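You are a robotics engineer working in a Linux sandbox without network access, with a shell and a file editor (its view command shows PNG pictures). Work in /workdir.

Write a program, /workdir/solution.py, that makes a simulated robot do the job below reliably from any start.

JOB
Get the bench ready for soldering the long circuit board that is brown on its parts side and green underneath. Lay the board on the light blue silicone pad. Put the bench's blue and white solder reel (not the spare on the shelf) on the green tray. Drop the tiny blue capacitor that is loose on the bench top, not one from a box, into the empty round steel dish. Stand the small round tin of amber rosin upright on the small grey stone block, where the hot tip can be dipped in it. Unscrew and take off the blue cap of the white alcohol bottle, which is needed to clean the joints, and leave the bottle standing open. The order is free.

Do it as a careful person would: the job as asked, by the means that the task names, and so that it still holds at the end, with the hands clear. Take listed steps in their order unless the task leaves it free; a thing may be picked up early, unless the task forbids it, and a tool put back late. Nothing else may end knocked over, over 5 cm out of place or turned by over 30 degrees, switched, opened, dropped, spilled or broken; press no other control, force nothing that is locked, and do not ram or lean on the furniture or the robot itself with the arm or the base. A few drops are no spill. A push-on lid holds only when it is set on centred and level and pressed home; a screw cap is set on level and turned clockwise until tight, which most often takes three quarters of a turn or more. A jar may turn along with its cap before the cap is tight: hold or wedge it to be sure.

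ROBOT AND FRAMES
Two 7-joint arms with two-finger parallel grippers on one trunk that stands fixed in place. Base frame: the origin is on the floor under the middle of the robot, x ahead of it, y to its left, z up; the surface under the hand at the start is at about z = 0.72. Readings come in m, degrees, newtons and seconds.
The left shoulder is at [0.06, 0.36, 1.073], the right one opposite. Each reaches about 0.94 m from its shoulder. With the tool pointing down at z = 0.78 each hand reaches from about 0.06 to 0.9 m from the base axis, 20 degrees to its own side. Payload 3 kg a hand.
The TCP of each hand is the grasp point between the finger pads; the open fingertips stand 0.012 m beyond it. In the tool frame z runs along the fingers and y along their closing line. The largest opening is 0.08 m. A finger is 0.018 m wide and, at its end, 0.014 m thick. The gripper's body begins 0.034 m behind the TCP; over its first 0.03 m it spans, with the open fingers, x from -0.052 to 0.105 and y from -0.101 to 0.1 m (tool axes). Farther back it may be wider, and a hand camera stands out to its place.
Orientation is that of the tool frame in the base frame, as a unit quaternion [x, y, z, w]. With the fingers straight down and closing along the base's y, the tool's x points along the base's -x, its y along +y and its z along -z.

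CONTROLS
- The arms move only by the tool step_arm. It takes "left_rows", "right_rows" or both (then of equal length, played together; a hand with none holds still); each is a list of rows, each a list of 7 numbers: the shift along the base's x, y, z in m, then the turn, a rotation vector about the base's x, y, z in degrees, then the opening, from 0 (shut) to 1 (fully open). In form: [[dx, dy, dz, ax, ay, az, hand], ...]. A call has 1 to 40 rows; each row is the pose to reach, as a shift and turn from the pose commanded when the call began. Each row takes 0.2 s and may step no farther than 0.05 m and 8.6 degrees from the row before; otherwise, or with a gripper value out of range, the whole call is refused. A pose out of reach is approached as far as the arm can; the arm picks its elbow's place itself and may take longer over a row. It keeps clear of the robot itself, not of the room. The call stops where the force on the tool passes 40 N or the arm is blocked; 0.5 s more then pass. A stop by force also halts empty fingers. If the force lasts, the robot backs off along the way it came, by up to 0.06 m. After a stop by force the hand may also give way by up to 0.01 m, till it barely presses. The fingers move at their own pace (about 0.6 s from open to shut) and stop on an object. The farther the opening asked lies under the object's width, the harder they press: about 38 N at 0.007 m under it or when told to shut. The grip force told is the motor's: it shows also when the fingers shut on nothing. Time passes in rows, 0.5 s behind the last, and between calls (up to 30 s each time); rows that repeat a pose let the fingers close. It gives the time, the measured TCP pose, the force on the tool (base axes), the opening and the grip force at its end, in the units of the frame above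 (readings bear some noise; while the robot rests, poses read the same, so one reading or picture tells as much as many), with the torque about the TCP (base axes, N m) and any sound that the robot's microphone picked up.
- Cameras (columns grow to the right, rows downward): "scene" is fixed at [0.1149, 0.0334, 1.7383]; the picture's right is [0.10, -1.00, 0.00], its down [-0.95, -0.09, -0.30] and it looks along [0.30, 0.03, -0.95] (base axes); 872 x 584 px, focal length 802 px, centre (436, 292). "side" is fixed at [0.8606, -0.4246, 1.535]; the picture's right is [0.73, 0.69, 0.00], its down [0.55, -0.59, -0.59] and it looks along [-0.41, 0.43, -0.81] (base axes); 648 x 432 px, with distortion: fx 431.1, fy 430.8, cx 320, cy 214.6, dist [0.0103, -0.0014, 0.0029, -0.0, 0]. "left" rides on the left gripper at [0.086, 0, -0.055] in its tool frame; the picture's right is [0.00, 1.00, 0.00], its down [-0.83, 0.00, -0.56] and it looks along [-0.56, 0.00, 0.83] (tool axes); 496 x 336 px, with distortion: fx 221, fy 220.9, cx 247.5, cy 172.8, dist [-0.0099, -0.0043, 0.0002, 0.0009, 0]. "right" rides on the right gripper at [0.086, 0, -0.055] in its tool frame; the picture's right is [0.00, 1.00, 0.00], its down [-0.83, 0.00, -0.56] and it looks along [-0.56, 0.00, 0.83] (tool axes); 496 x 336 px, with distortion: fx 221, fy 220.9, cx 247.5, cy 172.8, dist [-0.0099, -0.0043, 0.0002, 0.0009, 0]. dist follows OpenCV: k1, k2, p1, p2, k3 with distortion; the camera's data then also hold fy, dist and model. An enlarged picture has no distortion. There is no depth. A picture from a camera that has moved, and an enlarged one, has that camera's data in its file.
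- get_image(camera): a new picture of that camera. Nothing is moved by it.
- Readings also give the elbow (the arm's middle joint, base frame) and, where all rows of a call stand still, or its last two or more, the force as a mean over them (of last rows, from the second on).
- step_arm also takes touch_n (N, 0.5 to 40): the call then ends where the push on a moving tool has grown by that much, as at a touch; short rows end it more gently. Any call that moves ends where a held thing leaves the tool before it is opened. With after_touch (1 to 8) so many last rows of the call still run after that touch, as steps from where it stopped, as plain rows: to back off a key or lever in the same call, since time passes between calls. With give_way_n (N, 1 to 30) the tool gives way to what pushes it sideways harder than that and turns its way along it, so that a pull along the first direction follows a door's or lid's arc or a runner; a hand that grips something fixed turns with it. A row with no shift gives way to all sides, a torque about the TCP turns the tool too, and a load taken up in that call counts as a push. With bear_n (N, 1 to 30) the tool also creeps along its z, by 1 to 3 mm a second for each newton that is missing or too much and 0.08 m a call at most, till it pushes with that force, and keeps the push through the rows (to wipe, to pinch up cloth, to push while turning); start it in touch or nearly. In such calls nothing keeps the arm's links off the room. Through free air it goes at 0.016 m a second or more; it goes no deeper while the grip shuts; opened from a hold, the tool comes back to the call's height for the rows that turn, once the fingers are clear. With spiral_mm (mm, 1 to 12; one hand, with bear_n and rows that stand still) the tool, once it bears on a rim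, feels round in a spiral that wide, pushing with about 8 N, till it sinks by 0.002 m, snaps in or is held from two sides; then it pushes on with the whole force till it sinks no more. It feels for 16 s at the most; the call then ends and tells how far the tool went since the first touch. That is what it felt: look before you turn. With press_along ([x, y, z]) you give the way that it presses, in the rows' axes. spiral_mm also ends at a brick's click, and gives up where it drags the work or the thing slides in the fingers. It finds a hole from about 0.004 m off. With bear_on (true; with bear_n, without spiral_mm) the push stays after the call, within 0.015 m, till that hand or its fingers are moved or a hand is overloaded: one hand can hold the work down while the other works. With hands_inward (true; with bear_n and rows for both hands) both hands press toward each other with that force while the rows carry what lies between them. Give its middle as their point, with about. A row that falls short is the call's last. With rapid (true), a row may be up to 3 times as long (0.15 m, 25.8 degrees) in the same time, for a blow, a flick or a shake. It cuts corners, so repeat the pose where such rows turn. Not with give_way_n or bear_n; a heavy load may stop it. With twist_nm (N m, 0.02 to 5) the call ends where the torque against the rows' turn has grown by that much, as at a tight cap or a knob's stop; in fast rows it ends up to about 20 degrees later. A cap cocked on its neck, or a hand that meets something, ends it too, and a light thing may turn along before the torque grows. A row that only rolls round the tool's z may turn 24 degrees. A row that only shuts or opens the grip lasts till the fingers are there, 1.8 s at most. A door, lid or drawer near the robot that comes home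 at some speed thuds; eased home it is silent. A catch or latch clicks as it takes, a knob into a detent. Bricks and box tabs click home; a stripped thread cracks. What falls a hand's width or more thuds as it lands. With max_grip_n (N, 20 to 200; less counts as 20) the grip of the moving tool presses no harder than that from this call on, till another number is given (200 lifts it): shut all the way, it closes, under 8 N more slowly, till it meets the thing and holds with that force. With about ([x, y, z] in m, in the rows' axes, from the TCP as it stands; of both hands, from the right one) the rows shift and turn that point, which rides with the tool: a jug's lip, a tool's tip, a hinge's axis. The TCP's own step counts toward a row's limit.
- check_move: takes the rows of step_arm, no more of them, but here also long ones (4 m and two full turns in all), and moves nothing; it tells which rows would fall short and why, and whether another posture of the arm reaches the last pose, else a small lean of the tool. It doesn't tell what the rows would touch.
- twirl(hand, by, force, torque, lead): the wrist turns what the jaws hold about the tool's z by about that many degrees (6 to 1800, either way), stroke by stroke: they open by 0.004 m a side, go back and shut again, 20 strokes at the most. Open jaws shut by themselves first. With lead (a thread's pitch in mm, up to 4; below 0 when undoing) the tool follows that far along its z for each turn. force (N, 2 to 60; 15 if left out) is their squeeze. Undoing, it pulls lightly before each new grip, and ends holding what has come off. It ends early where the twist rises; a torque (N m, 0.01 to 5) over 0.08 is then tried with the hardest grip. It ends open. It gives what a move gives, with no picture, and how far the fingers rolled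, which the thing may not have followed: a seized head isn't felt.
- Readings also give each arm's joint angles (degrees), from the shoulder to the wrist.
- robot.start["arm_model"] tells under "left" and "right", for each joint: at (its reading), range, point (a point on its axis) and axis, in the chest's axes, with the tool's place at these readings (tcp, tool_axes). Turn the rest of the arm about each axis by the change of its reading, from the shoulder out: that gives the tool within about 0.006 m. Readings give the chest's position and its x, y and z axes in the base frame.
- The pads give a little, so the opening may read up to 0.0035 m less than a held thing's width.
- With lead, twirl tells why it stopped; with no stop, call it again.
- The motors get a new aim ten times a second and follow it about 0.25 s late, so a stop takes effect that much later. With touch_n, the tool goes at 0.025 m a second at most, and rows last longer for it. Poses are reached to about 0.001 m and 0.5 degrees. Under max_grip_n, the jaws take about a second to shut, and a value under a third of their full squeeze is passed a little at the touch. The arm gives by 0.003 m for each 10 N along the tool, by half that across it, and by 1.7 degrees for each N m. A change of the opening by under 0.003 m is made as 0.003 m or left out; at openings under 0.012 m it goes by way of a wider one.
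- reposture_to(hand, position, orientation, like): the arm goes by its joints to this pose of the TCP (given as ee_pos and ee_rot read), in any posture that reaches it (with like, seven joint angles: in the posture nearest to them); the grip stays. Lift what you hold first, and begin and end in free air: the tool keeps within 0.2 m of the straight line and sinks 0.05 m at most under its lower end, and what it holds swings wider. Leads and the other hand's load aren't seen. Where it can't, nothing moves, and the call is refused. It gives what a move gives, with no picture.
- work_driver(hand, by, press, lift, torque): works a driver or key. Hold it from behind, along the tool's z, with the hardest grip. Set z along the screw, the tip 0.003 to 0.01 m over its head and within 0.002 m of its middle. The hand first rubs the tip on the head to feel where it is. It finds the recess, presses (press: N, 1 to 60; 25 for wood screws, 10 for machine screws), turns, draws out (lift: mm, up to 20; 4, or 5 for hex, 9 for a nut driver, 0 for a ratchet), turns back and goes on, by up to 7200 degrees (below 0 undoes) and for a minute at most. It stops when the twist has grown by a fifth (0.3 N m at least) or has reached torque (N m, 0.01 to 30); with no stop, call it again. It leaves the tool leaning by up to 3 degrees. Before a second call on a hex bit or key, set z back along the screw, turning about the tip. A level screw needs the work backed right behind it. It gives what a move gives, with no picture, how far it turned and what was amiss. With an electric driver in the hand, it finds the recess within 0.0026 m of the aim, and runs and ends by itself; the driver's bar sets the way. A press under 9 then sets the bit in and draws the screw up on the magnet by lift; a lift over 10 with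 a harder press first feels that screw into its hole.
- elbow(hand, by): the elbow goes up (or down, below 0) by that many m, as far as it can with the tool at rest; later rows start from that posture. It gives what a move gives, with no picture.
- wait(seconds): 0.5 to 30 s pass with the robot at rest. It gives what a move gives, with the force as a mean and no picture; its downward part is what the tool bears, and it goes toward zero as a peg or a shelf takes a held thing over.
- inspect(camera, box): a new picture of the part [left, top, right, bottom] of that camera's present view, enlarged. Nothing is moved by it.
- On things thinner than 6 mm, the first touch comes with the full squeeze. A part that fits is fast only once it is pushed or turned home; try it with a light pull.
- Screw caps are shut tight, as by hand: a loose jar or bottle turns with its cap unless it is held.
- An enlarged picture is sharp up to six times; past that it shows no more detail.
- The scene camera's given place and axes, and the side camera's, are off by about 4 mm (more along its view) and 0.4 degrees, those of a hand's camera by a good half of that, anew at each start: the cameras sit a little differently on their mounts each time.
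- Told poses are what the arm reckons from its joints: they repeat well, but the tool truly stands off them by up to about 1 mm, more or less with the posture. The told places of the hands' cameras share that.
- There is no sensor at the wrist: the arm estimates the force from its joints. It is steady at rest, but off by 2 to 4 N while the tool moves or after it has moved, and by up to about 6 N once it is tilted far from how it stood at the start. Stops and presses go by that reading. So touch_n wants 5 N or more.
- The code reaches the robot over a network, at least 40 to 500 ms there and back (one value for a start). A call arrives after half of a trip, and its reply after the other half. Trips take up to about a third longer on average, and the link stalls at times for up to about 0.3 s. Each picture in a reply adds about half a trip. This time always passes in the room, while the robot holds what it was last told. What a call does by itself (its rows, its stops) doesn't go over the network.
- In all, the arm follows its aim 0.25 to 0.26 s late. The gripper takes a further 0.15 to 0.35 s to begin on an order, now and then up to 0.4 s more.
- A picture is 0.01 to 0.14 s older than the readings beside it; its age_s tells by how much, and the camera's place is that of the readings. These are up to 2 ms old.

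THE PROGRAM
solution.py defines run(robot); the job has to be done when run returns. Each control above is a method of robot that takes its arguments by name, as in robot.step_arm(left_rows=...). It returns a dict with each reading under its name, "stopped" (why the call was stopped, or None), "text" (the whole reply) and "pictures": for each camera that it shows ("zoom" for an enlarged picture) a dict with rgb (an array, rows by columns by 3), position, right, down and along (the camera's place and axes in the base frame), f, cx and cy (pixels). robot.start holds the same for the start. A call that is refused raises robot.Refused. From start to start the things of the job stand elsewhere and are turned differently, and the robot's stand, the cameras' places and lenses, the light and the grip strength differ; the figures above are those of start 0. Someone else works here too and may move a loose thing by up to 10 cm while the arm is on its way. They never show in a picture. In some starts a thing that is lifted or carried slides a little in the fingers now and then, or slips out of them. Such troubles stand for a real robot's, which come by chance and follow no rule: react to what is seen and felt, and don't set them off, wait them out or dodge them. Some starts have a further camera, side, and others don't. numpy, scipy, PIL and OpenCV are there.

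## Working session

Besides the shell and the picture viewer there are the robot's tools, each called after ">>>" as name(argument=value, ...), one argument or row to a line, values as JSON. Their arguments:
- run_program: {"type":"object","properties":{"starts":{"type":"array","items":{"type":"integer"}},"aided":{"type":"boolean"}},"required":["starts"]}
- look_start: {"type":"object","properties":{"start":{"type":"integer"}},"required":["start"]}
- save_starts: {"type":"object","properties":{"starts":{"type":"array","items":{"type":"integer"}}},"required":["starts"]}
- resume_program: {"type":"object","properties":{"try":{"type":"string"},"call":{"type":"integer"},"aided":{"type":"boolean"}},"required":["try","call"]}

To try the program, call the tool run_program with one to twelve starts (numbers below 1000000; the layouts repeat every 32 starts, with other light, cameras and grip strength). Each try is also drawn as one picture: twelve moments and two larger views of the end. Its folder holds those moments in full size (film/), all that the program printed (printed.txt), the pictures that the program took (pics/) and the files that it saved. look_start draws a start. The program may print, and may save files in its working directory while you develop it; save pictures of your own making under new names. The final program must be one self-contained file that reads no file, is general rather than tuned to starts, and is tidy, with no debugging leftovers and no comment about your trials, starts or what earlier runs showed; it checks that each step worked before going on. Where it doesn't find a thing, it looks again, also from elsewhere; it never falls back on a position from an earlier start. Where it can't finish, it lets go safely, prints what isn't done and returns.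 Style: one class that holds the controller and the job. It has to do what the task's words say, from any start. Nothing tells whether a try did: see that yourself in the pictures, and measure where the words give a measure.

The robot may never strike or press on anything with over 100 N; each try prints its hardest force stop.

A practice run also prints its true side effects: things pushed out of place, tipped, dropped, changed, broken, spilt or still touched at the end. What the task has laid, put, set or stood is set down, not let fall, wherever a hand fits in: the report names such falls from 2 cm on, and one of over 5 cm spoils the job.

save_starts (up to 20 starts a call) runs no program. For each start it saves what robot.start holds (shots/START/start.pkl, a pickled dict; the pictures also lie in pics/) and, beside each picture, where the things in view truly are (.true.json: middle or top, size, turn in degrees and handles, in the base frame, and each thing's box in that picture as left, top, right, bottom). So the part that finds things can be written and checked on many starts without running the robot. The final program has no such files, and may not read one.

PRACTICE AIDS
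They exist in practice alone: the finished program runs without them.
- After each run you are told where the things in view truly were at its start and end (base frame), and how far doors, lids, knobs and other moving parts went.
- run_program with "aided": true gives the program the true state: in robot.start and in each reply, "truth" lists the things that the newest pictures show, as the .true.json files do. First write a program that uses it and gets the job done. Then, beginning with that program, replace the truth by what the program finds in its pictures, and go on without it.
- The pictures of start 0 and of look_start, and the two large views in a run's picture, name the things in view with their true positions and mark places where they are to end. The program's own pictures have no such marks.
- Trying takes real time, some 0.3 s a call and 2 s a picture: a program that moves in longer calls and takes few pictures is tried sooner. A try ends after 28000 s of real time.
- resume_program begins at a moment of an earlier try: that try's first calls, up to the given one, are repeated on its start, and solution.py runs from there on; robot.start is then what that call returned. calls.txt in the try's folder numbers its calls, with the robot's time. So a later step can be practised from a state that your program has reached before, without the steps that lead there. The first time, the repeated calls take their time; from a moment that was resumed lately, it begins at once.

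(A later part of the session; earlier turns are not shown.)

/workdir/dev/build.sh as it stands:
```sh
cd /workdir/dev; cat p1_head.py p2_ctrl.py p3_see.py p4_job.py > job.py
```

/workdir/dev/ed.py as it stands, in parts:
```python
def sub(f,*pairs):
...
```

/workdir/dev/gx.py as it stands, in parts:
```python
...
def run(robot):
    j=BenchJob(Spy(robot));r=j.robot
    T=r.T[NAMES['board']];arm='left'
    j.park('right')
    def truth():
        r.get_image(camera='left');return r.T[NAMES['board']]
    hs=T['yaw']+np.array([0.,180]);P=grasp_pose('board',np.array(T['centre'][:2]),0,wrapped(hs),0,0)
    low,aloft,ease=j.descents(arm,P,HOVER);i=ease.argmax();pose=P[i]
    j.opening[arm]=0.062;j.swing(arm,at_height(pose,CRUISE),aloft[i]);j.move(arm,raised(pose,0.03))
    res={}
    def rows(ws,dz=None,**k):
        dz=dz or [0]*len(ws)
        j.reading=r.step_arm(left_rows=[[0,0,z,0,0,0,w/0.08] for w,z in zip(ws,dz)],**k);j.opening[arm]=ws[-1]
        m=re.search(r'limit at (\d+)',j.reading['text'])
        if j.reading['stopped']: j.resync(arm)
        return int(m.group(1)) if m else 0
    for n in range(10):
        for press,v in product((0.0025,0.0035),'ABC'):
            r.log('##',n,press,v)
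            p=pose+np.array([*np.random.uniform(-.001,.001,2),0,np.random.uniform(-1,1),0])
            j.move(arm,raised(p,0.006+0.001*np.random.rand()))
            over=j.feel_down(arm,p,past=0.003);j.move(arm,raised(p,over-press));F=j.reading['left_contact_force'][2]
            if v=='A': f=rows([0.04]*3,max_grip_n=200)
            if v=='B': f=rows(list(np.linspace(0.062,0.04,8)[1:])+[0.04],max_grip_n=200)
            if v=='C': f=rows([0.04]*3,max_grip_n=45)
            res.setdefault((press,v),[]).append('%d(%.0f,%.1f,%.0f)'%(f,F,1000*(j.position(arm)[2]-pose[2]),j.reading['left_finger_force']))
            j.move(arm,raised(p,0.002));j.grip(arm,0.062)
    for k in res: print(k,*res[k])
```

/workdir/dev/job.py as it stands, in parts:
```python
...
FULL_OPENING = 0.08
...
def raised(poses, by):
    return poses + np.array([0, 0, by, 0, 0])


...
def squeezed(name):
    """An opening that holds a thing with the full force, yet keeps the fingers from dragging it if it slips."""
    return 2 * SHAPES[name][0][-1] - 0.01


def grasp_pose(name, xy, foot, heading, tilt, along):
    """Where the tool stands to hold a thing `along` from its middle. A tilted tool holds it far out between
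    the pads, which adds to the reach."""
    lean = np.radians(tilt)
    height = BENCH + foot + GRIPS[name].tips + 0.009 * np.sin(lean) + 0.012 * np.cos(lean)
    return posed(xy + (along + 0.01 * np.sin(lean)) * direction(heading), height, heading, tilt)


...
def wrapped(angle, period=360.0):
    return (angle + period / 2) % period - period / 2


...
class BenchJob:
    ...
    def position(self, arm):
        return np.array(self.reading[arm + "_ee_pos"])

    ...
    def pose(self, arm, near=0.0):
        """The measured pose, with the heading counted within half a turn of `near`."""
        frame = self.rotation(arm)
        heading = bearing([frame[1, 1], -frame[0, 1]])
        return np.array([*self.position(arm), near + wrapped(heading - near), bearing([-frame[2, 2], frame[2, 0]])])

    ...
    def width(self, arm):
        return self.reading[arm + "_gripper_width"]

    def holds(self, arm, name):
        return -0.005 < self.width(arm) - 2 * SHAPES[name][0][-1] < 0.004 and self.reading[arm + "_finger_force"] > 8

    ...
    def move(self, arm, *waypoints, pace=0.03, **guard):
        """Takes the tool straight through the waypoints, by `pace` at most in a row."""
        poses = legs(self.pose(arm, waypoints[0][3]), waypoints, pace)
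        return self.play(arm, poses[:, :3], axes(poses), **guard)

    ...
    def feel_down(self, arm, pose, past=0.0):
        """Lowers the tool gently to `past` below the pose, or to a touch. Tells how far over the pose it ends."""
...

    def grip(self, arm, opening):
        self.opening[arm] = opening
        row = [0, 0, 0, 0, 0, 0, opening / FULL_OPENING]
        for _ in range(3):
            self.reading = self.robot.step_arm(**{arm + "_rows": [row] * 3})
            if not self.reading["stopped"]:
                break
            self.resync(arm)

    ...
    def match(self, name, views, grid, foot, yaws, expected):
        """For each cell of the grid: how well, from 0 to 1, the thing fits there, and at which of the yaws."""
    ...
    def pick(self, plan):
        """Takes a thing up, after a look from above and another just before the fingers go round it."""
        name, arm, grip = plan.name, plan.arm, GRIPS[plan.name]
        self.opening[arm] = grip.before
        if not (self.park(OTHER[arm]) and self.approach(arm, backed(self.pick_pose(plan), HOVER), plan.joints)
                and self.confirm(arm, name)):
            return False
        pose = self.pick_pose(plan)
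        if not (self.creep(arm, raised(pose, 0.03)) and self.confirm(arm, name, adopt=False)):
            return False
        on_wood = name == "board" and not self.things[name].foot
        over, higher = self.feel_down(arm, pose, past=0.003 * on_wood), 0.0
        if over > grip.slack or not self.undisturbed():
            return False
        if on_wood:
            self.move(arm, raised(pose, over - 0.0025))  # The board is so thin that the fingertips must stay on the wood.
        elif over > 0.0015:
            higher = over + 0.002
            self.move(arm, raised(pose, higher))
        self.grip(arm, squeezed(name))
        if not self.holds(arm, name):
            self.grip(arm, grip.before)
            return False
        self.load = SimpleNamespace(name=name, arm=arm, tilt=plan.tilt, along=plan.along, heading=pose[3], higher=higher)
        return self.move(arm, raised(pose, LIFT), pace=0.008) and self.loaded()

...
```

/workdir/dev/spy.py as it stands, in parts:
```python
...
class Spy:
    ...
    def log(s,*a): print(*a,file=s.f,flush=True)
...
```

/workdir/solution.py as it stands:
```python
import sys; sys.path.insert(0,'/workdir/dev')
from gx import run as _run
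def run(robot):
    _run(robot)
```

```bash
cd /workdir/dev; python - <<'E'
s=open('gx.py').read()
a=s.index("    for n in range(10):")
s=s[:a]+'''    for n in range(16):
        T=truth();pose=grasp_pose('board',np.array(T['centre'][:2]),0,pose[3]+wrapped(T['yaw']-pose[3],180),0,0)
        for v in 'BDGHJ':
            r.log('##',n,v)
            p=pose+np.array([*np.random.uniform(-.0015,.0015,2),0,np.random.uniform(-1,1),0])
            j.move(arm,raised(p,0.006+0.001*np.random.rand()))
            over=j.feel_down(arm,p,past=0.003);f0=0
            ramp=list(np.linspace(0.062,0.04,8)[1:])+[0.04]
            if v in 'HJ':
                if v=='H': j.move(arm,raised(p,over+0.0005))
                f0=rows(ramp[:3]+ramp[2:3]);ramp=ramp[3:]
            j.move(arm,raised(p,over-(0.0015 if v=='D' else 0.0025)));F=j.reading['left_contact_force'][2]
            f=rows(list(np.repeat(ramp,2)) if v=='G' else ramp)
            res.setdefault(v,[]).append('%s%s(%.0f,%.1f%s)'%('pre%d'%f0 if f0 else '',f or '',F,1000*(j.position(arm)[2]-pose[2]),'' if j.reading['left_finger_force']>20 else ',NO'))
            j.move(arm,raised(p,0.002));j.grip(arm,0.062)
    for k in res: print(k,*res[k])
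'''
open('gx.py','w').write(s)
E
cd ..; grep -h -B1 "limit at" runs/029_start242/log.txt | grep "limit at" | awk '{print $1,$3,$5,$8,$14}' | tr '\n' ';'; grep -A7 "## 7 0.0025 B" runs/029_start242/log.txt | cut -c1-200
```

```text
25 step 3 0.7326] 0.0488;47 step 6 0.7326] 0.0618;55 step 3 0.7328] 0.0514;61 step 3 0.7324] 0.056;73 step 3 0.7325] 0.0488;109 step 3 0.7329] 0.0488;157 step 3 0.7327] 0.0488;175 step 3 0.7328] 0.0488;185 step 6 0.7324] 0.0618;187 step 3 0.7325] 0.049;229 step 3 0.7326] 0.054;230 step 2 0.7348] 0.0438;265 step 3 0.7328] 0.054;271 step 8 0.7325] 0.0558;277 step 3 0.7325] 0.0488;283 step 3 0.7327] 0.0488;307 step 8 0.7326] 0.0558;331 step 3 0.7327] 0.0518;349 step 3 0.7326] 0.049;367 step 3 0.7329] 0.0561;## 7 0.0025 B
268 432 step l 2 [0.3769, 0.0919, 0.7383] F [-1.1, 0.1, 0.5] w 0.0618 0 q 35 26 2 149 -12 5 -38 stops so far: 13, the hardest at 66 N
269 433 step l 6 [0.3767, 0.0918, 0.7325] F [-0.2, 0.4, 1.5] w 0.0618 0 q 36 27 2 149 -12 4 -38 stops so far: 13, the hardest at 66 N TOUCH row 5 
270 435 step l 2 [0.3768, 0.0918, 0.7324] F [-1.3, 1.1, 7.1] w 0.0618 0 q 36 27 2 149 -12 4 -38 stops so far: 13, the hardest at 66 N
271 436 step l 8 [0.3762, 0.0923, 0.7325] F [0.2, -0.3, -0.4] w 0.0558 0 q 36 27 2 149 -12 4 -38 stops so far: 14, the hardest at 66 N stopped in row 2 (left hand): the force on the tool passed its li
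272 438 step l 2 [0.3771, 0.0909, 0.7344] F [-0.1, -1.0, 1.6] w 0.0398 0 q 36 27 2 149 -12 5 -38 stops so far: 14, the hardest at 66 N
      * green control board [0.379, 0.084, 0.728] -87.0 0
273 440 step l 3 [0.3771, 0.0909, 0.7344] F [0.0, -0.8, -0.2] w 0.0618 0 q 36 27 2 149 -12 5 -38 stops so far: 14, the hardest at 66 N
```

>>> run_program(
  starts=[233,242],
  aided=true,
)

```text
start 233: the program ran to its end; ended at 841 s after 547 calls; force stops 2, the hardest at 43 N; side effects: none; picture: runs/030_start233/film.png
truly, at the start (base frame, m): green control board middle [0.49, 0.15, 0.728], turned 175.0 degrees; blue silicone heat pad middle [0.567, -0.178, 0.724], turned -164.0 degrees; solder reel middle [0.578, 0.012, 0.73], turned 172.0 degrees; green tray top [0.465, -0.336, 0.722], turned -3.0 degrees; new blue capacitor middle [0.772, 0.266, 0.726], turned -98.0 degrees; steel dish middle [0.538, 0.237, 0.736], turned -14.0 degrees; rosin tin middle [0.826, -0.262, 0.732], turned -41.0 degrees; grey abrasive block middle [0.777, -0.198, 0.727], turned 91.0 degrees; alcohol bottle middle [0.418, 0.017, 0.781], turned -75.0 degrees; green tray middle [0.465, -0.336, 0.727], turned -3.0 degrees; black test probe middle [0.705, 0.247, 0.725], turned -109.0 degrees; soldering gun cord middle [0.691, -0.387, 0.725]; red test probe middle [0.722, 0.226, 0.725], turned -102.0 degrees; alcohol bottle cap middle [0.418, 0.017, 0.838], turned -75.0 degrees; gun trigger middle [0.761, 0.124, 0.746], slid to -0.0 (shut 0.0, open 0.005); bulged capacitor middle [0.455, 0.16, 0.728], turned 175.0 degrees
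truly, at the end (base frame, m): green control board middle [0.476, 0.153, 0.728], turned 175.0 degrees; blue silicone heat pad middle [0.567, -0.178, 0.724], turned -164.0 degrees; solder reel middle [0.578, 0.012, 0.73], turned 172.0 degrees; green tray top [0.465, -0.336, 0.722], turned -3.0 degrees; new blue capacitor middle [0.772, 0.266, 0.726], turned -98.0 degrees; steel dish middle [0.538, 0.237, 0.736], turned -14.0 degrees; rosin tin middle [0.826, -0.262, 0.732], turned -41.0 degrees; grey abrasive block middle [0.777, -0.198, 0.727], turned 91.0 degrees; alcohol bottle middle [0.418, 0.017, 0.781], turned -75.0 degrees; bulged capacitor middle [0.441, 0.162, 0.728], turned 175.0 degrees; alcohol bottle cap middle [0.418, 0.017, 0.838], turned -75.0 degrees; black test probe middle [0.705, 0.247, 0.725], turned -109.0 degrees; red test probe middle [0.722, 0.226, 0.725], turned -102.0 degrees; gun trigger middle [0.761, 0.124, 0.746], slid to -0.0 (shut 0.0, open 0.005); soldering gun middle [0.771, 0.112, 0.746], turned 75.0 degrees; eraser middle [0.867, -0.004, 0.734], turned -105.0 degrees
truly, parts that move: gun trigger slides from 0 (shut) to 5 (open) mm: -0 at the start, -0 to -0 on the way, -0 at the end
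B (6,0.9) (5,0.8) (5,1.1) (4,0.8) (15,1.0) (6,0.7) (6,1.0) (8,1.1) (5,0.9) (7,1.0) (6,0.9) 43(6,0.9,NO) (5,1.0) (6,0.9) (6,1.0) (6,0.8)
D (3,0.9) (3,0.7) (6,1.1) (5,0.9) (3,0.9) (3,1.1) (3,0.8) (3,1.1) (3,0.9) (3,0.6) (6,1.1) (3,0.9) (4,1.0) (3,0.9) (4,0.9) (4,0.8)
G (4,0.9) (5,0.9) (8,1.0) (8,1.0) (12,0.8) (5,1.0) (7,1.0) (5,0.7) (5,1.0) (5,0.8) (6,0.9) (11,0.8) (5,0.8) (6,1.0) (8,1.0) (6,0.9)
H (4,1.0) (7,0.8) (6,0.8) (6,1.1) (8,0.9) (4,0.9) (7,1.0) (5,1.1) (6,1.0) (8,1.0) (6,0.9) (6,1.0) (6,0.9) (5,0.8) (6,1.0) (8,0.9)
J (8,1.0) (5,0.9) (5,1.0) (5,1.1) (6,1.0) (7,0.9) (6,0.9) (7,0.8) (7,0.8) (8,0.9) (10,1.0) (6,0.8) (6,0.9) (4,0.9) (5,1.2) (5,0.9)

start 242: the program ran to its end; ended at 935 s after 547 calls; force stops 13, the hardest at 61 N; side effects: none; picture: runs/030_start242/film.png
truly, at the start (base frame, m): green control board middle [0.376, 0.091, 0.728], turned -87.0 degrees; blue silicone heat pad middle [0.423, -0.138, 0.724], turned 23.0 degrees; solder reel middle [0.54, -0.107, 0.73], turned -64.0 degrees; green tray top [0.466, -0.271, 0.722], turned 2.0 degrees; new blue capacitor middle [0.521, 0.164, 0.726], turned -108.0 degrees; steel dish middle [0.365, 0.258, 0.736], turned 17.0 degrees; rosin tin middle [0.738, -0.247, 0.732], turned -133.0 degrees; grey abrasive block middle [0.766, -0.169, 0.727], turned 162.0 degrees; alcohol bottle middle [0.539, -0.011, 0.781], turned 135.0 degrees; alcohol bottle cap middle [0.539, -0.011, 0.838], turned 135.0 degrees; bulged capacitor middle [0.371, 0.055, 0.728], turned -87.0 degrees; gun trigger middle [0.719, 0.215, 0.746], slid to -0.0 (shut 0.0, open 0.005); soldering gun middle [0.73, 0.204, 0.746], turned 81.0 degrees; red test probe middle [0.67, 0.312, 0.725], turned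 -97.0 degrees; black test probe middle [0.651, 0.331, 0.725], turned -104.0 degrees; green tray middle [0.466, -0.271, 0.727], turned 2.0 degrees
truly, at the end (base frame, m): green control board middle [0.377, 0.096, 0.728], turned -88.0 degrees; blue silicone heat pad middle [0.423, -0.138, 0.724], turned 23.0 degrees; solder reel middle [0.54, -0.107, 0.73], turned -64.0 degrees; green tray top [0.466, -0.271, 0.722], turned 2.0 degrees; new blue capacitor middle [0.521, 0.164, 0.726], turned -108.0 degrees; steel dish middle [0.365, 0.258, 0.736], turned 17.0 degrees; rosin tin middle [0.738, -0.247, 0.732], turned -133.0 degrees; grey abrasive block middle [0.766, -0.169, 0.727], turned 162.0 degrees; alcohol bottle middle [0.539, -0.011, 0.781], turned 135.0 degrees; bulged capacitor middle [0.372, 0.06, 0.728], turned -88.0 degrees; alcohol bottle cap middle [0.539, -0.011, 0.838], turned 135.0 degrees; gun trigger middle [0.719, 0.215, 0.746], slid to -0.0 (shut 0.0, open 0.005); black test probe middle [0.651, 0.331, 0.725], turned -104.0 degrees; red test probe middle [0.67, 0.312, 0.725], turned -97.0 degrees; green tray middle [0.466, -0.271, 0.727], turned 2.0 degrees; soldering gun middle [0.73, 0.204, 0.746], turned 81.0 degrees
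truly, parts that move: gun trigger slides from 0 (shut) to 5 (open) mm: -0 at the start, -0 to -0 on the way, -0 at the end
B (5,0.4) (7,0.6) 40(6,0.8) 40(7,0.5,NO) (5,0.6) 40(7,0.5,NO) (5,0.7) (10,0.5) 51(6,0.7,NO) (6,0.5) (6,0.5) (7,0.5) (6,0.6) 61(6,0.7,NO) 40(4,0.6,NO) 43(4,0.7,NO)
D (4,0.4) (2,0.5) (4,0.4) (2,0.6) (3,0.5) (3,0.4) (4,0.5) (4,0.7) (4,0.7) (3,0.7) (3,0.4) (2,0.7) (6,0.7) (3,0.6) (4,0.5) 40(4,0.6,NO)
G (6,0.5) (5,0.4) (5,0.5) (5,0.4) (5,0.4) (8,0.3) (8,0.7) (6,0.6) (6,0.6) (5,0.5) (5,0.5) (6,0.5) (4,0.6) 40(6,0.7) (6,0.4) (5,0.5)
H (5,0.6) (7,0.6) (6,0.5) (6,0.4) (5,0.5) (6,0.5) (5,0.4) (6,0.6) (4,0.5) (5,0.4) (10,0.5) (6,0.6) 40(5,0.5,NO) (3,0.4) (4,0.5) (6,0.7)
J (6,0.6) (7,0.6) 42(6,0.6,NO) (6,0.5) (6,0.7) (10,0.4) (5,0.4) (5,0.6) (7,0.6) (8,0.5) 42(6,0.6) (8,0.6) (6,0.5) (5,0.6) (7,0.5) (5,0.5)
```

```bash
cd /workdir/dev; python - <<'E'
s=open('gx.py').read()
a=s.index("    for n in range(16):")
s=s[:a]+'''    for n in range(24):
        T=truth();pose=grasp_pose('board',np.array(T['centre'][:2]),0,pose[3]+wrapped(T['yaw']-pose[3],180),0,0)
        for v in (0.0015,0.001,0):
            r.log('##',n,v)
            p=pose+np.array([*np.random.uniform(-.0015,.0015,2),0,np.random.uniform(-1,1),0])
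            j.move(arm,raised(p,0.006+0.001*np.random.rand()))
            over=j.feel_down(arm,p,past=0.003);f0=0
            ramp=list(np.linspace(0.062,0.04,8)[1:])
            if v: j.move(arm,raised(p,over-v))
            F=j.reading['left_contact_force'][2]
            f=rows(list(np.repeat(ramp,2)))
            res.setdefault(v,[]).append('%s(%.0f,%.1f%s)'%(f or '',F,1000*(j.position(arm)[2]-pose[2]),'' if j.reading['left_finger_force']>20 else ',NO'))
            j.move(arm,raised(p,0.002));j.grip(arm,0.062)
    for k in res: print(k,*res[k])
'''
open('gx.py','w').write(s)
E
```

```text
(no output)
```

>>> run_program(
  starts=[228,242],
  aided=true,
)

```text
start 228: the program ran to its end; ended at 739 s after 435 calls; force stops 8, the hardest at 45 N; side effects: none; picture: runs/031_start228/film.png
truly, at the start (base frame, m): green control board middle [0.341, 0.11, 0.728], turned -154.0 degrees; blue silicone heat pad middle [0.354, -0.164, 0.724], turned -150.0 degrees; solder reel middle [0.458, -0.195, 0.73], turned 74.0 degrees; green tray top [0.406, -0.32, 0.722], turned 2.0 degrees; new blue capacitor middle [0.389, 0.304, 0.726], turned -3.0 degrees; steel dish middle [0.319, 0.278, 0.736], turned -85.0 degrees; rosin tin middle [0.689, -0.027, 0.732], turned 95.0 degrees; grey abrasive block middle [0.79, -0.29, 0.727], turned -111.0 degrees; alcohol bottle middle [0.475, -0.105, 0.781], turned -122.0 degrees; gun trigger middle [0.659, 0.165, 0.746], slid to -0.0 (shut 0.0, open 0.005); black test probe middle [0.592, 0.282, 0.725], turned -104.0 degrees; red test probe middle [0.611, 0.263, 0.725], turned -97.0 degrees; soldering gun cord middle [0.636, -0.35, 0.725]; alcohol bottle cap middle [0.475, -0.105, 0.838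], turned -122.0 degrees; soldering gun middle [0.67, 0.154, 0.746], turned 80.0 degrees; bulged capacitor middle [0.306, 0.1, 0.728], turned -154.0 degrees
truly, at the end (base frame, m): green control board middle [0.339, 0.108, 0.728], turned -156.0 degrees; blue silicone heat pad middle [0.354, -0.164, 0.724], turned -150.0 degrees; solder reel middle [0.458, -0.195, 0.73], turned 74.0 degrees; green tray top [0.406, -0.32, 0.722], turned 2.0 degrees; new blue capacitor middle [0.389, 0.304, 0.726], turned -3.0 degrees; steel dish middle [0.319, 0.278, 0.736], turned -85.0 degrees; rosin tin middle [0.689, -0.027, 0.732], turned 95.0 degrees; grey abrasive block middle [0.79, -0.29, 0.727], turned -111.0 degrees; alcohol bottle middle [0.475, -0.105, 0.781], turned -122.0 degrees; bulged capacitor middle [0.304, 0.098, 0.728], turned -156.0 degrees; alcohol bottle cap middle [0.475, -0.105, 0.838], turned -122.0 degrees; black test probe middle [0.592, 0.282, 0.725], turned -104.0 degrees; red test probe middle [0.611, 0.263, 0.725], turned -97.0 degrees; gun trigger middle [0.659, 0.165, 0.746], slid to -0.0 (shut 0.0, open 0.005); soldering gun middle [0.67, 0.154, 0.746], turned 80.0 degrees; green tray middle [0.406, -0.32, 0.727], turned 2.0 degrees
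truly, parts that move: gun trigger slides from 0 (shut) to 5 (open) mm: -0 at the start, -0 to -0 on the way, -0 at the end
0.0015 (5,0.5) (5,0.5) (4,0.7) (6,0.6) 40(4,0.5) (4,0.4) (4,0.6) (7,0.4) (4,0.6) (2,0.6) 40(10,0.7) (7,0.3) (4,0.5) (3,0.5) 40(4,0.6) (4,0.6) (2,0.4) (3,0.6) (3,0.6) 45(6,0.4,NO) (2,0.4) (2,0.5) (6,0.6) (4,0.5)
0.001 (2,0.6) (3,0.6) (2,0.5) 40(3,0.3) (1,0.4) (4,0.6) (5,0.4) (4,0.5) (4,0.6) (4,0.5) (2,0.7) (17,0.6) (3,0.7) 40(4,0.6) (2,0.5) (4,0.4) (3,0.5) (4,0.5) (1,0.4) (4,0.5) (2,0.5) (3,0.5) (3,0.4) (5,0.4)
0 (1,0.4) (2,0.5) (-0,0.7) (2,0.5) (1,0.6) (2,0.4) (1,0.5) (4,0.5) (0,0.6) (1,0.6) (1,0.4) (1,0.4) (0,0.6) (1,0.5) (0,0.6) (-0,0.4) (-0,0.3) (2,0.5) (-1,0.7) (-0,0.4) (-0,0.6) (0,0.5) (1,0.6) (1,0.6)

start 242: the program ran to its end; ended at 857 s after 435 calls; force stops 2, the hardest at 40 N; side effects: none; picture: runs/031_start242/film.png
truly, at the start (base frame, m): green control board middle [0.376, 0.091, 0.728], turned -87.0 degrees; blue silicone heat pad middle [0.423, -0.138, 0.724], turned 23.0 degrees; solder reel middle [0.54, -0.107, 0.73], turned -64.0 degrees; green tray top [0.466, -0.271, 0.722], turned 2.0 degrees; new blue capacitor middle [0.521, 0.164, 0.726], turned -108.0 degrees; steel dish middle [0.365, 0.258, 0.736], turned 17.0 degrees; rosin tin middle [0.738, -0.247, 0.732], turned -133.0 degrees; grey abrasive block middle [0.766, -0.169, 0.727], turned 162.0 degrees; alcohol bottle middle [0.539, -0.011, 0.781], turned 135.0 degrees; alcohol bottle cap middle [0.539, -0.011, 0.838], turned 135.0 degrees; bulged capacitor middle [0.371, 0.055, 0.728], turned -87.0 degrees; gun trigger middle [0.719, 0.215, 0.746], slid to -0.0 (shut 0.0, open 0.005); soldering gun middle [0.73, 0.204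, 0.746], turned 81.0 degrees; red test probe middle [0.67, 0.312, 0.725], turned -97.0 degrees; black test probe middle [0.651, 0.331, 0.725], turned -104.0 degrees; green tray middle [0.466, -0.271, 0.727], turned 2.0 degrees
truly, at the end (base frame, m): green control board middle [0.376, 0.092, 0.728], turned -89.0 degrees; blue silicone heat pad middle [0.423, -0.138, 0.724], turned 23.0 degrees; solder reel middle [0.54, -0.107, 0.73], turned -64.0 degrees; green tray top [0.466, -0.271, 0.722], turned 2.0 degrees; new blue capacitor middle [0.521, 0.164, 0.726], turned -108.0 degrees; steel dish middle [0.365, 0.258, 0.736], turned 17.0 degrees; rosin tin middle [0.738, -0.247, 0.732], turned -133.0 degrees; grey abrasive block middle [0.766, -0.169, 0.727], turned 162.0 degrees; alcohol bottle middle [0.539, -0.011, 0.781], turned 135.0 degrees; bulged capacitor middle [0.371, 0.056, 0.728], turned -89.0 degrees; alcohol bottle cap middle [0.539, -0.011, 0.838], turned 135.0 degrees; gun trigger middle [0.719, 0.215, 0.746], slid to -0.0 (shut 0.0, open 0.005); black test probe middle [0.651, 0.331, 0.725], turned -104.0 degrees; red test probe middle [0.67, 0.312, 0.725], turned -97.0 degrees; green tray middle [0.466, -0.271, 0.727], turned 2.0 degrees; soldering gun middle [0.73, 0.204, 0.746], turned 81.0 degrees
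truly, parts that move: gun trigger slides from 0 (shut) to 5 (open) mm: -0 at the start, -0 to -0 on the way, -0 at the end
0.0015 (4,0.5) (3,0.8) (3,0.7) (9,0.7) (3,0.6) (5,0.5) (3,0.8) (5,0.6) (2,0.5) (5,0.6) (3,0.6) (4,0.6) (5,0.5) (4,0.5) (3,0.6) (2,0.7) (3,0.5) (3,0.6) (5,0.6) (3,0.8) (4,0.6) (3,0.4) (3,0.7) (3,0.7)
0.001 (4,0.5) (5,0.8) (2,0.4) (5,0.5) (4,0.3) (3,0.7) (2,0.4) (4,0.6) (4,0.5) (2,0.6) (3,0.4) (4,0.5) (3,0.6) (2,0.4) (2,0.7) (3,0.5) (3,0.5) (4,0.4) (3,0.5) (2,0.4) (3,0.3) (3,0.7) (2,0.6) (4,0.6)
0 (2,0.6) (2,0.5) (2,0.6) (2,0.7) (-0,0.6) (2,0.6) (1,0.6) (0,0.5) (1,0.8) (-0,0.7) (1,0.6) (-1,0.6) (1,0.6) (-0,0.8) (-1,0.4) (-0,0.6) (1,0.6) (-0,0.6) (-0,0.6) (2,0.7) (2,0.5) (1,0.5) (-1,0.6) (1,0.7)
```

```bash
cd /workdir; python - <<'E'
import glob,re,numpy as np
out=[]
for f in sorted(glob.glob('runs/0[12][0-9]*/log.txt')):
    if int(f[5:8])<19 or int(f[5:8])>25: continue
    L=[l for l in open(f) if re.match(r'\d+ \d+ step',l)]
    R=[]
    for l in L:
        m=re.match(r'(\d+) \d+ step (\w) (\d+) \[(.*?)\] F \[(.*?)\] w (\S+) (\S+)',l)
        R.append((int(m[3]),float(m[4].split(',')[2]),float(m[5].split(',')[2]),float(m[6]),'TOUCH' in l))
    for a,b,c in zip(R,R[1:],R[2:]):
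        if b[0]==2 and abs(b[3]-0.0618)<0.001 and b[1]<0.736 and a[1]<0.737 and c[0]==3:
            out.append((f[5:8]+'_'+f.split('start')[1][:3],round((a[1]-.732)*1000,1),a[4],round((b[1]-.732)*1000,1),b[2],round((c[1]-.732)*1000,1)))
d=np.array([o[1]-o[3] for o in out]);print(len(out),np.round(np.sort(d),1))
print([o for o in out if o[1]-o[3]>0.25 or not o[2]])
print(np.round(np.sort([o[5]-o[3] for o in out]),1))
E
grep -n -A22 "def pick(self" dev/v2/p4_job.py | sed -n 9,24p; grep -h "limit at" runs/03[01]*/log.txt | awk '$5<8' | cut -c1-90
```

```text
31 [-0.2 -0.1 -0.1 -0.1  0.   0.   0.   0.   0.   0.   0.   0.   0.   0.
  0.   0.   0.1  0.1  0.1  0.1  0.1  0.1  0.1  0.2  0.2  0.2  0.2  0.2
  0.3  0.3  0.4]
[('021_177', 0.7, True, 0.4, 3.4, 0.5), ('022_192', -0.3, True, -0.6, 3.9, -0.6), ('022_203', 0.7, True, 0.3, 5.2, 0.4)]
[-0.4 -0.3 -0.2 -0.2 -0.2 -0.2 -0.1 -0.1 -0.1 -0.1 -0.1  0.   0.   0.
  0.   0.   0.   0.   0.   0.1  0.1  0.1  0.1  0.1  0.1  0.1  0.1  0.2
  0.2  0.3  0.6]
73-        if not (self.creep(arm, raised(pose, 0.03)) and self.confirm(arm, name, adopt=False)):
74-            return False
75-        on_wood = name == "board" and not self.things[name].foot  # The thin board is pinched right at the wood.
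76-        over = self.feel_down(arm, pose, past=0.003 * on_wood)
77-        if over > grip.slack:
78-            return False
79-        higher = over + 0.002 if over > 0.0015 and not on_wood else 0.0
80-        if higher:
81-            self.move(arm, raised(pose, higher))
82-        self.grip(arm, 0)
83-        if not self.holds(arm, name):
84-            self.grip(arm, grip.before)
85-            return False
86-        self.load = SimpleNamespace(name=name, arm=arm, tilt=plan.tilt, along=plan.along, heading=pose[3], higher=higher)
87-        return self.move(arm, raised(pose, LIFT), pace=0.008) and self.loaded()
500 769 step l 6 [0.4758, 0.155, 0.733] F [-0.9, -0.3, 1.4] w 0.0617 0 q 26 30 0 140 -1 10
92 164 step l 6 [0.3775, 0.0914, 0.7327] F [-0.6, 0.2, 0.1] w 0.0618 0 q 38 27 1 149 -7 4 
103 181 step l 5 [0.3767, 0.0919, 0.7326] F [-0.8, -1.2, 1.5] w 0.0491 19 q 38 27 1 149 -7
375 644 step l 5 [0.3779, 0.0922, 0.7326] F [-0.9, -0.6, -0.2] w 0.049 30 q 35 27 2 148 -1
436 752 step l 5 [0.3775, 0.0959, 0.7325] F [-0.7, -1.2, -0.6] w 0.0493 10 q 34 27 2 149 -
66 105 step l 6 [0.3398, 0.1114, 0.7326] F [1.1, 0.1, 0.3] w 0.0617 0 q 40 25 -0 156 -6 -1
294 494 step l 6 [0.3391, 0.111, 0.7325] F [1.0, 1.4, -0.3] w 0.0617 0 q 38 25 -0 155 -17 
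138 276 step l 6 [0.3752, 0.0913, 0.7326] F [-0.6, -1.0, 0.3] w 0.0618 0 q 38 27 1 149 -5 
174 350 step l 6 [0.3742, 0.0923, 0.7327] F [0.4, -0.6, -1.3] w 0.0618 0 q 38 27 1 149 -6 
```

```bash
cd /workdir; python - <<'E'
import glob,re,numpy as np
for f in sorted(glob.glob('runs/0[012][0-9]*/log.txt')):
    if int(f[5:8])<8 or int(f[5:8])>25: continue
    R=[]
    for l in open(f):
        m=re.match(r'(\d+) \d+ step (\w) (\d+) \[(.*?)\] F \[(.*?)\] w (\S+) (\S+)',l)
        if m: R.append((int(m[3]),round((float(m[4].split(',')[2])-.732)*1000,1),float(m[5].split(',')[2]),round(float(m[6])*1000,1),'T'*('TOUCH' in l)+'L'*('left the tool' in l),int(m[1])))
    for k in range(len(R)-5):
        a,b=R[k:k+2]
        if abs(a[3]-61.8)<1 and a[1]<4 and b[3]<60:
            bad=b[3]<48.4 or any('L' in r[4] for r in R[k+1:k+5])
            print(f[5:8],f.split('start')[1].split('/')[0],'z',a[1],b[1],*(['BAD',[r[1:] for r in R[k:k+5]],'\n'] if bad else []),end='; ')
E
```

```text
010 102 z 0.7 0.7; 010 108 z 0.5 0.5; 010 113 z 0.1 0.3; 010 5 z 0.9 0.9; 011 106 z 0.3 0.3; 011 110 z 0.3 0.3; 011 112 z 0.4 0.4; 011 114 z 0.6 0.6 BAD [(0.6, 1.0, 61.8, 'T', 102), (0.6, 0.3, 48.6, '', 103), (30.0, 0.5, 38.7, 'L', 104), (29.4, -0.8, 0.0, '', 105), (267.8, 1.0, 0.0, '', 106)] 
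; 011 114 z 0.4 0.3 BAD [(0.4, 1.4, 62.1, 'T', 138), (0.3, 2.5, 48.6, '', 139), (29.7, 0.5, 48.6, '', 140), (54.8, 1.4, 38.7, 'L', 141), (29.8, 0.3, 0.0, '', 142)] 
; 011 114 z 0.5 0.5 BAD [(0.5, 1.1, 62.1, 'T', 176), (0.5, 0.5, 48.6, '', 177), (29.6, -0.6, 48.6, '', 178), (156.0, 0.0, 48.6, '', 179), (156.0, 0.5, 15.3, 'L', 180)] 
; 011 114 z 0.2 0.2; 011 115 z 1.0 1.0; 011 116 z 0.7 0.7; 011 117 z 0.5 0.5; 011 118 z 0.2 0.3; 011 119 z 0.2 0.2; 011 120 z 0.0 0.0 BAD [(0.0, 2.1, 61.9, 'T', 53), (0.0, 1.6, 48.6, '', 54), (29.8, -1.1, 48.6, '', 55), (56.5, -0.6, 4.6, 'L', 56), (30.2, 2.5, 0.0, '', 57)] 
; 011 120 z 0.1 0.1; 012 102 z 0.5 0.5; 012 110 z 0.0 0.0; 012 117 z 0.7 0.7; 012 118 z 0.1 0.2; 014 118 z 0.5 0.5; 016 132 z 0.4 0.4; 016 139 z 0.6 0.6; 016 143 z 0.5 0.5; 016 153 z 1.0 1.0; 016 154 z 0.8 0.8; 016 155 z 0.1 0.2; 016 156 z 0.6 0.6; 016 157 z 0.6 0.6; 016 158 z 0.9 1.2; 016 159 z 0.7 0.7; 019 157 z 0.4 0.4; 019 157 z 0.8 0.7; 019 157 z 1.0 0.9; 019 157 z 1.4 1.5 BAD [(1.4, 1.7, 61.8, '', 28), (1.5, 1.7, 48.6, '', 29), (8.3, -1.4, 29.1, 'L', 30), (12.1, 0.6, 5.1, '', 31), (7.9, 1.3, 5.1, 'T', 32)] 
; 020 157 z 0.5 0.6; 020 157 z 0.4 0.5; 020 157 z 1.2 1.3; 020 157 z 0.5 0.7; 020 157 z 1.5 1.6 BAD [(1.5, 3.1, 62.1, '', 101), (1.6, 3.0, 49.0, '', 102), (8.2, -2.6, 37.4, 'L', 103), (9.2, -1.8, 12.5, '', 104), (9.3, -1.8, 61.4, '', 105)] 
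; 020 157 z 0.6 0.6; 020 157 z 0.3 0.3; 020 157 z 0.5 0.6; 021 165 z 0.5 0.3; 021 166 z 0.6 0.7; 021 170 z 0.3 0.3 BAD [(0.3, 3.9, 61.9, '', 65), (0.3, 6.2, 48.7, '', 66), (26.6, -1.3, 48.7, '', 67), (45.7, -0.8, 39.8, 'L', 68), (268.0, -0.7, 39.8, '', 70)] 
; 021 170 z 0.3 0.9; 021 170 z 0.1 0.1; 021 172 z -0.2 -0.4; 021 174 z 0.2 0.3; 021 176 z 0.6 0.5 BAD [(0.6, 8.0, 61.6, '', 121), (0.5, 6.9, 48.8, '', 122), (27.0, 0.0, 48.8, '', 123), (38.3, 0.4, 39.6, 'L', 124), (268.0, 0.1, 39.6, '', 126)] 
; 021 176 z 0.4 0.5; 021 177 z 0.4 0.5; 021 178 z 0.4 0.4; 021 179 z 0.2 0.2; 021 180 z 0.6 0.3; 021 183 z 0.4 0.6; 021 184 z 0.4 0.3; 022 192 z -0.6 -0.6; 022 193 z 0.5 0.5; 022 194 z -0.1 -0.2; 022 195 z 0.5 0.4; 022 196 z 0.2 0.4; 022 199 z 0.2 0.2; 022 200 z 0.2 0.3; 022 201 z -0.4 -0.4; 022 203 z 0.3 0.4; 022 205 z -0.1 0.0; 022 209 z 0.5 0.8; 022 216 z 0.5 0.6; 025 231 z 0.2 0.0; 025 233 z 0.1 -0.3; 025 238 z 0.0 -0.2; 025 242 z 0.5 0.4; 
```

```bash
cd /workdir; grep -h "limit at" runs/029*/log.txt runs/03[01]*/log.txt | awk '$5==6' | grep -o "limit at [0-9]*" | sort | uniq -c
cd dev; python - <<'E'
from ed import sub
sub('p2_ctrl.py',('''    def grip(self, arm, opening):
        self.opening[arm] = opening
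        row = [0, 0, 0, 0, 0, 0, opening / FULL_OPENING]
        for _ in range(3):
            self.reading = self.robot.step_arm(**{arm + "_rows": [row] * 3})
''','''    def grip(self, arm, opening, slowly=False):
        """Drives the fingers to an opening. Where their tips lie on the wood, they have to go slowly or they jolt."""
        self.opening[arm] = opening
        for _ in range(3):
            steps = 1 + slowly * int(abs(opening - self.width(arm)) / 0.0036)
            openings = np.linspace(self.width(arm), opening, steps + 1)[1:]
            rows = [[0, 0, 0, 0, 0, 0, width / FULL_OPENING] for width in (*np.repeat(openings, 2), opening)]
            self.reading = self.robot.step_arm(**{arm + "_rows": rows})
'''))
sub('p4_job.py',('''        if on_wood:
            self.move(arm, raised(pose, over - 0.0025))  # The board is so thin that the fingertips must stay on the wood.
        elif over > 0.0015:
''','''        if over > 0.0015 and not on_wood:
'''),('''        self.grip(arm, squeezed(name))
        if not self.holds(arm, name):
            self.grip(arm, grip.before)
''','''        self.grip(arm, squeezed(name), slowly=on_wood)
        if not self.holds(arm, name):
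            self.grip(arm, grip.before, slowly=on_wood)
'''),('''not self.things[name].foot
''','''not self.things[name].foot  # The thin board is pinched right at the wood.
'''))
E
cd ..; sh dev/build.sh; diff dev/job.py dev/v3/job.py
```

```text
      8 limit at 40
      1 limit at 41
545,546c545
<     def grip(self, arm, opening, slowly=False):
<         """Drives the fingers to an opening. Where their tips lie on the wood, they have to go slowly or they jolt."""
---
>     def grip(self, arm, opening):
547a547
>         row = [0, 0, 0, 0, 0, 0, opening / FULL_OPENING]
549,552c549
<             steps = 1 + slowly * int(abs(opening - self.width(arm)) / 0.0036)
<             openings = np.linspace(self.width(arm), opening, steps + 1)[1:]
<             rows = [[0, 0, 0, 0, 0, 0, width / FULL_OPENING] for width in (*np.repeat(openings, 2), opening)]
<             self.reading = self.robot.step_arm(**{arm + "_rows": rows})
---
>             self.reading = self.robot.step_arm(**{arm + "_rows": [row] * 3})
914c911
<         on_wood = name == "board" and not self.things[name].foot  # The thin board is pinched right at the wood.
---
>         on_wood = name == "board" and not self.things[name].foot
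918c915,917
<         if over > 0.0015 and not on_wood:
---
>         if on_wood:
>             self.move(arm, raised(pose, over - 0.0025))  # The board is so thin that the fingertips must stay on the wood.
>         elif over > 0.0015:
921c920
<         self.grip(arm, squeezed(name), slowly=on_wood)
---
>         self.grip(arm, squeezed(name))
923c922
<             self.grip(arm, grip.before, slowly=on_wood)
---
>             self.grip(arm, grip.before)
```

```bash
cd /workdir; cp dev/job.py solution.py; python -c "import solution"; mkdir -p dev/v4; cp dev/p?_*.py dev/job.py dev/v4/
```

```text
(no output)
```

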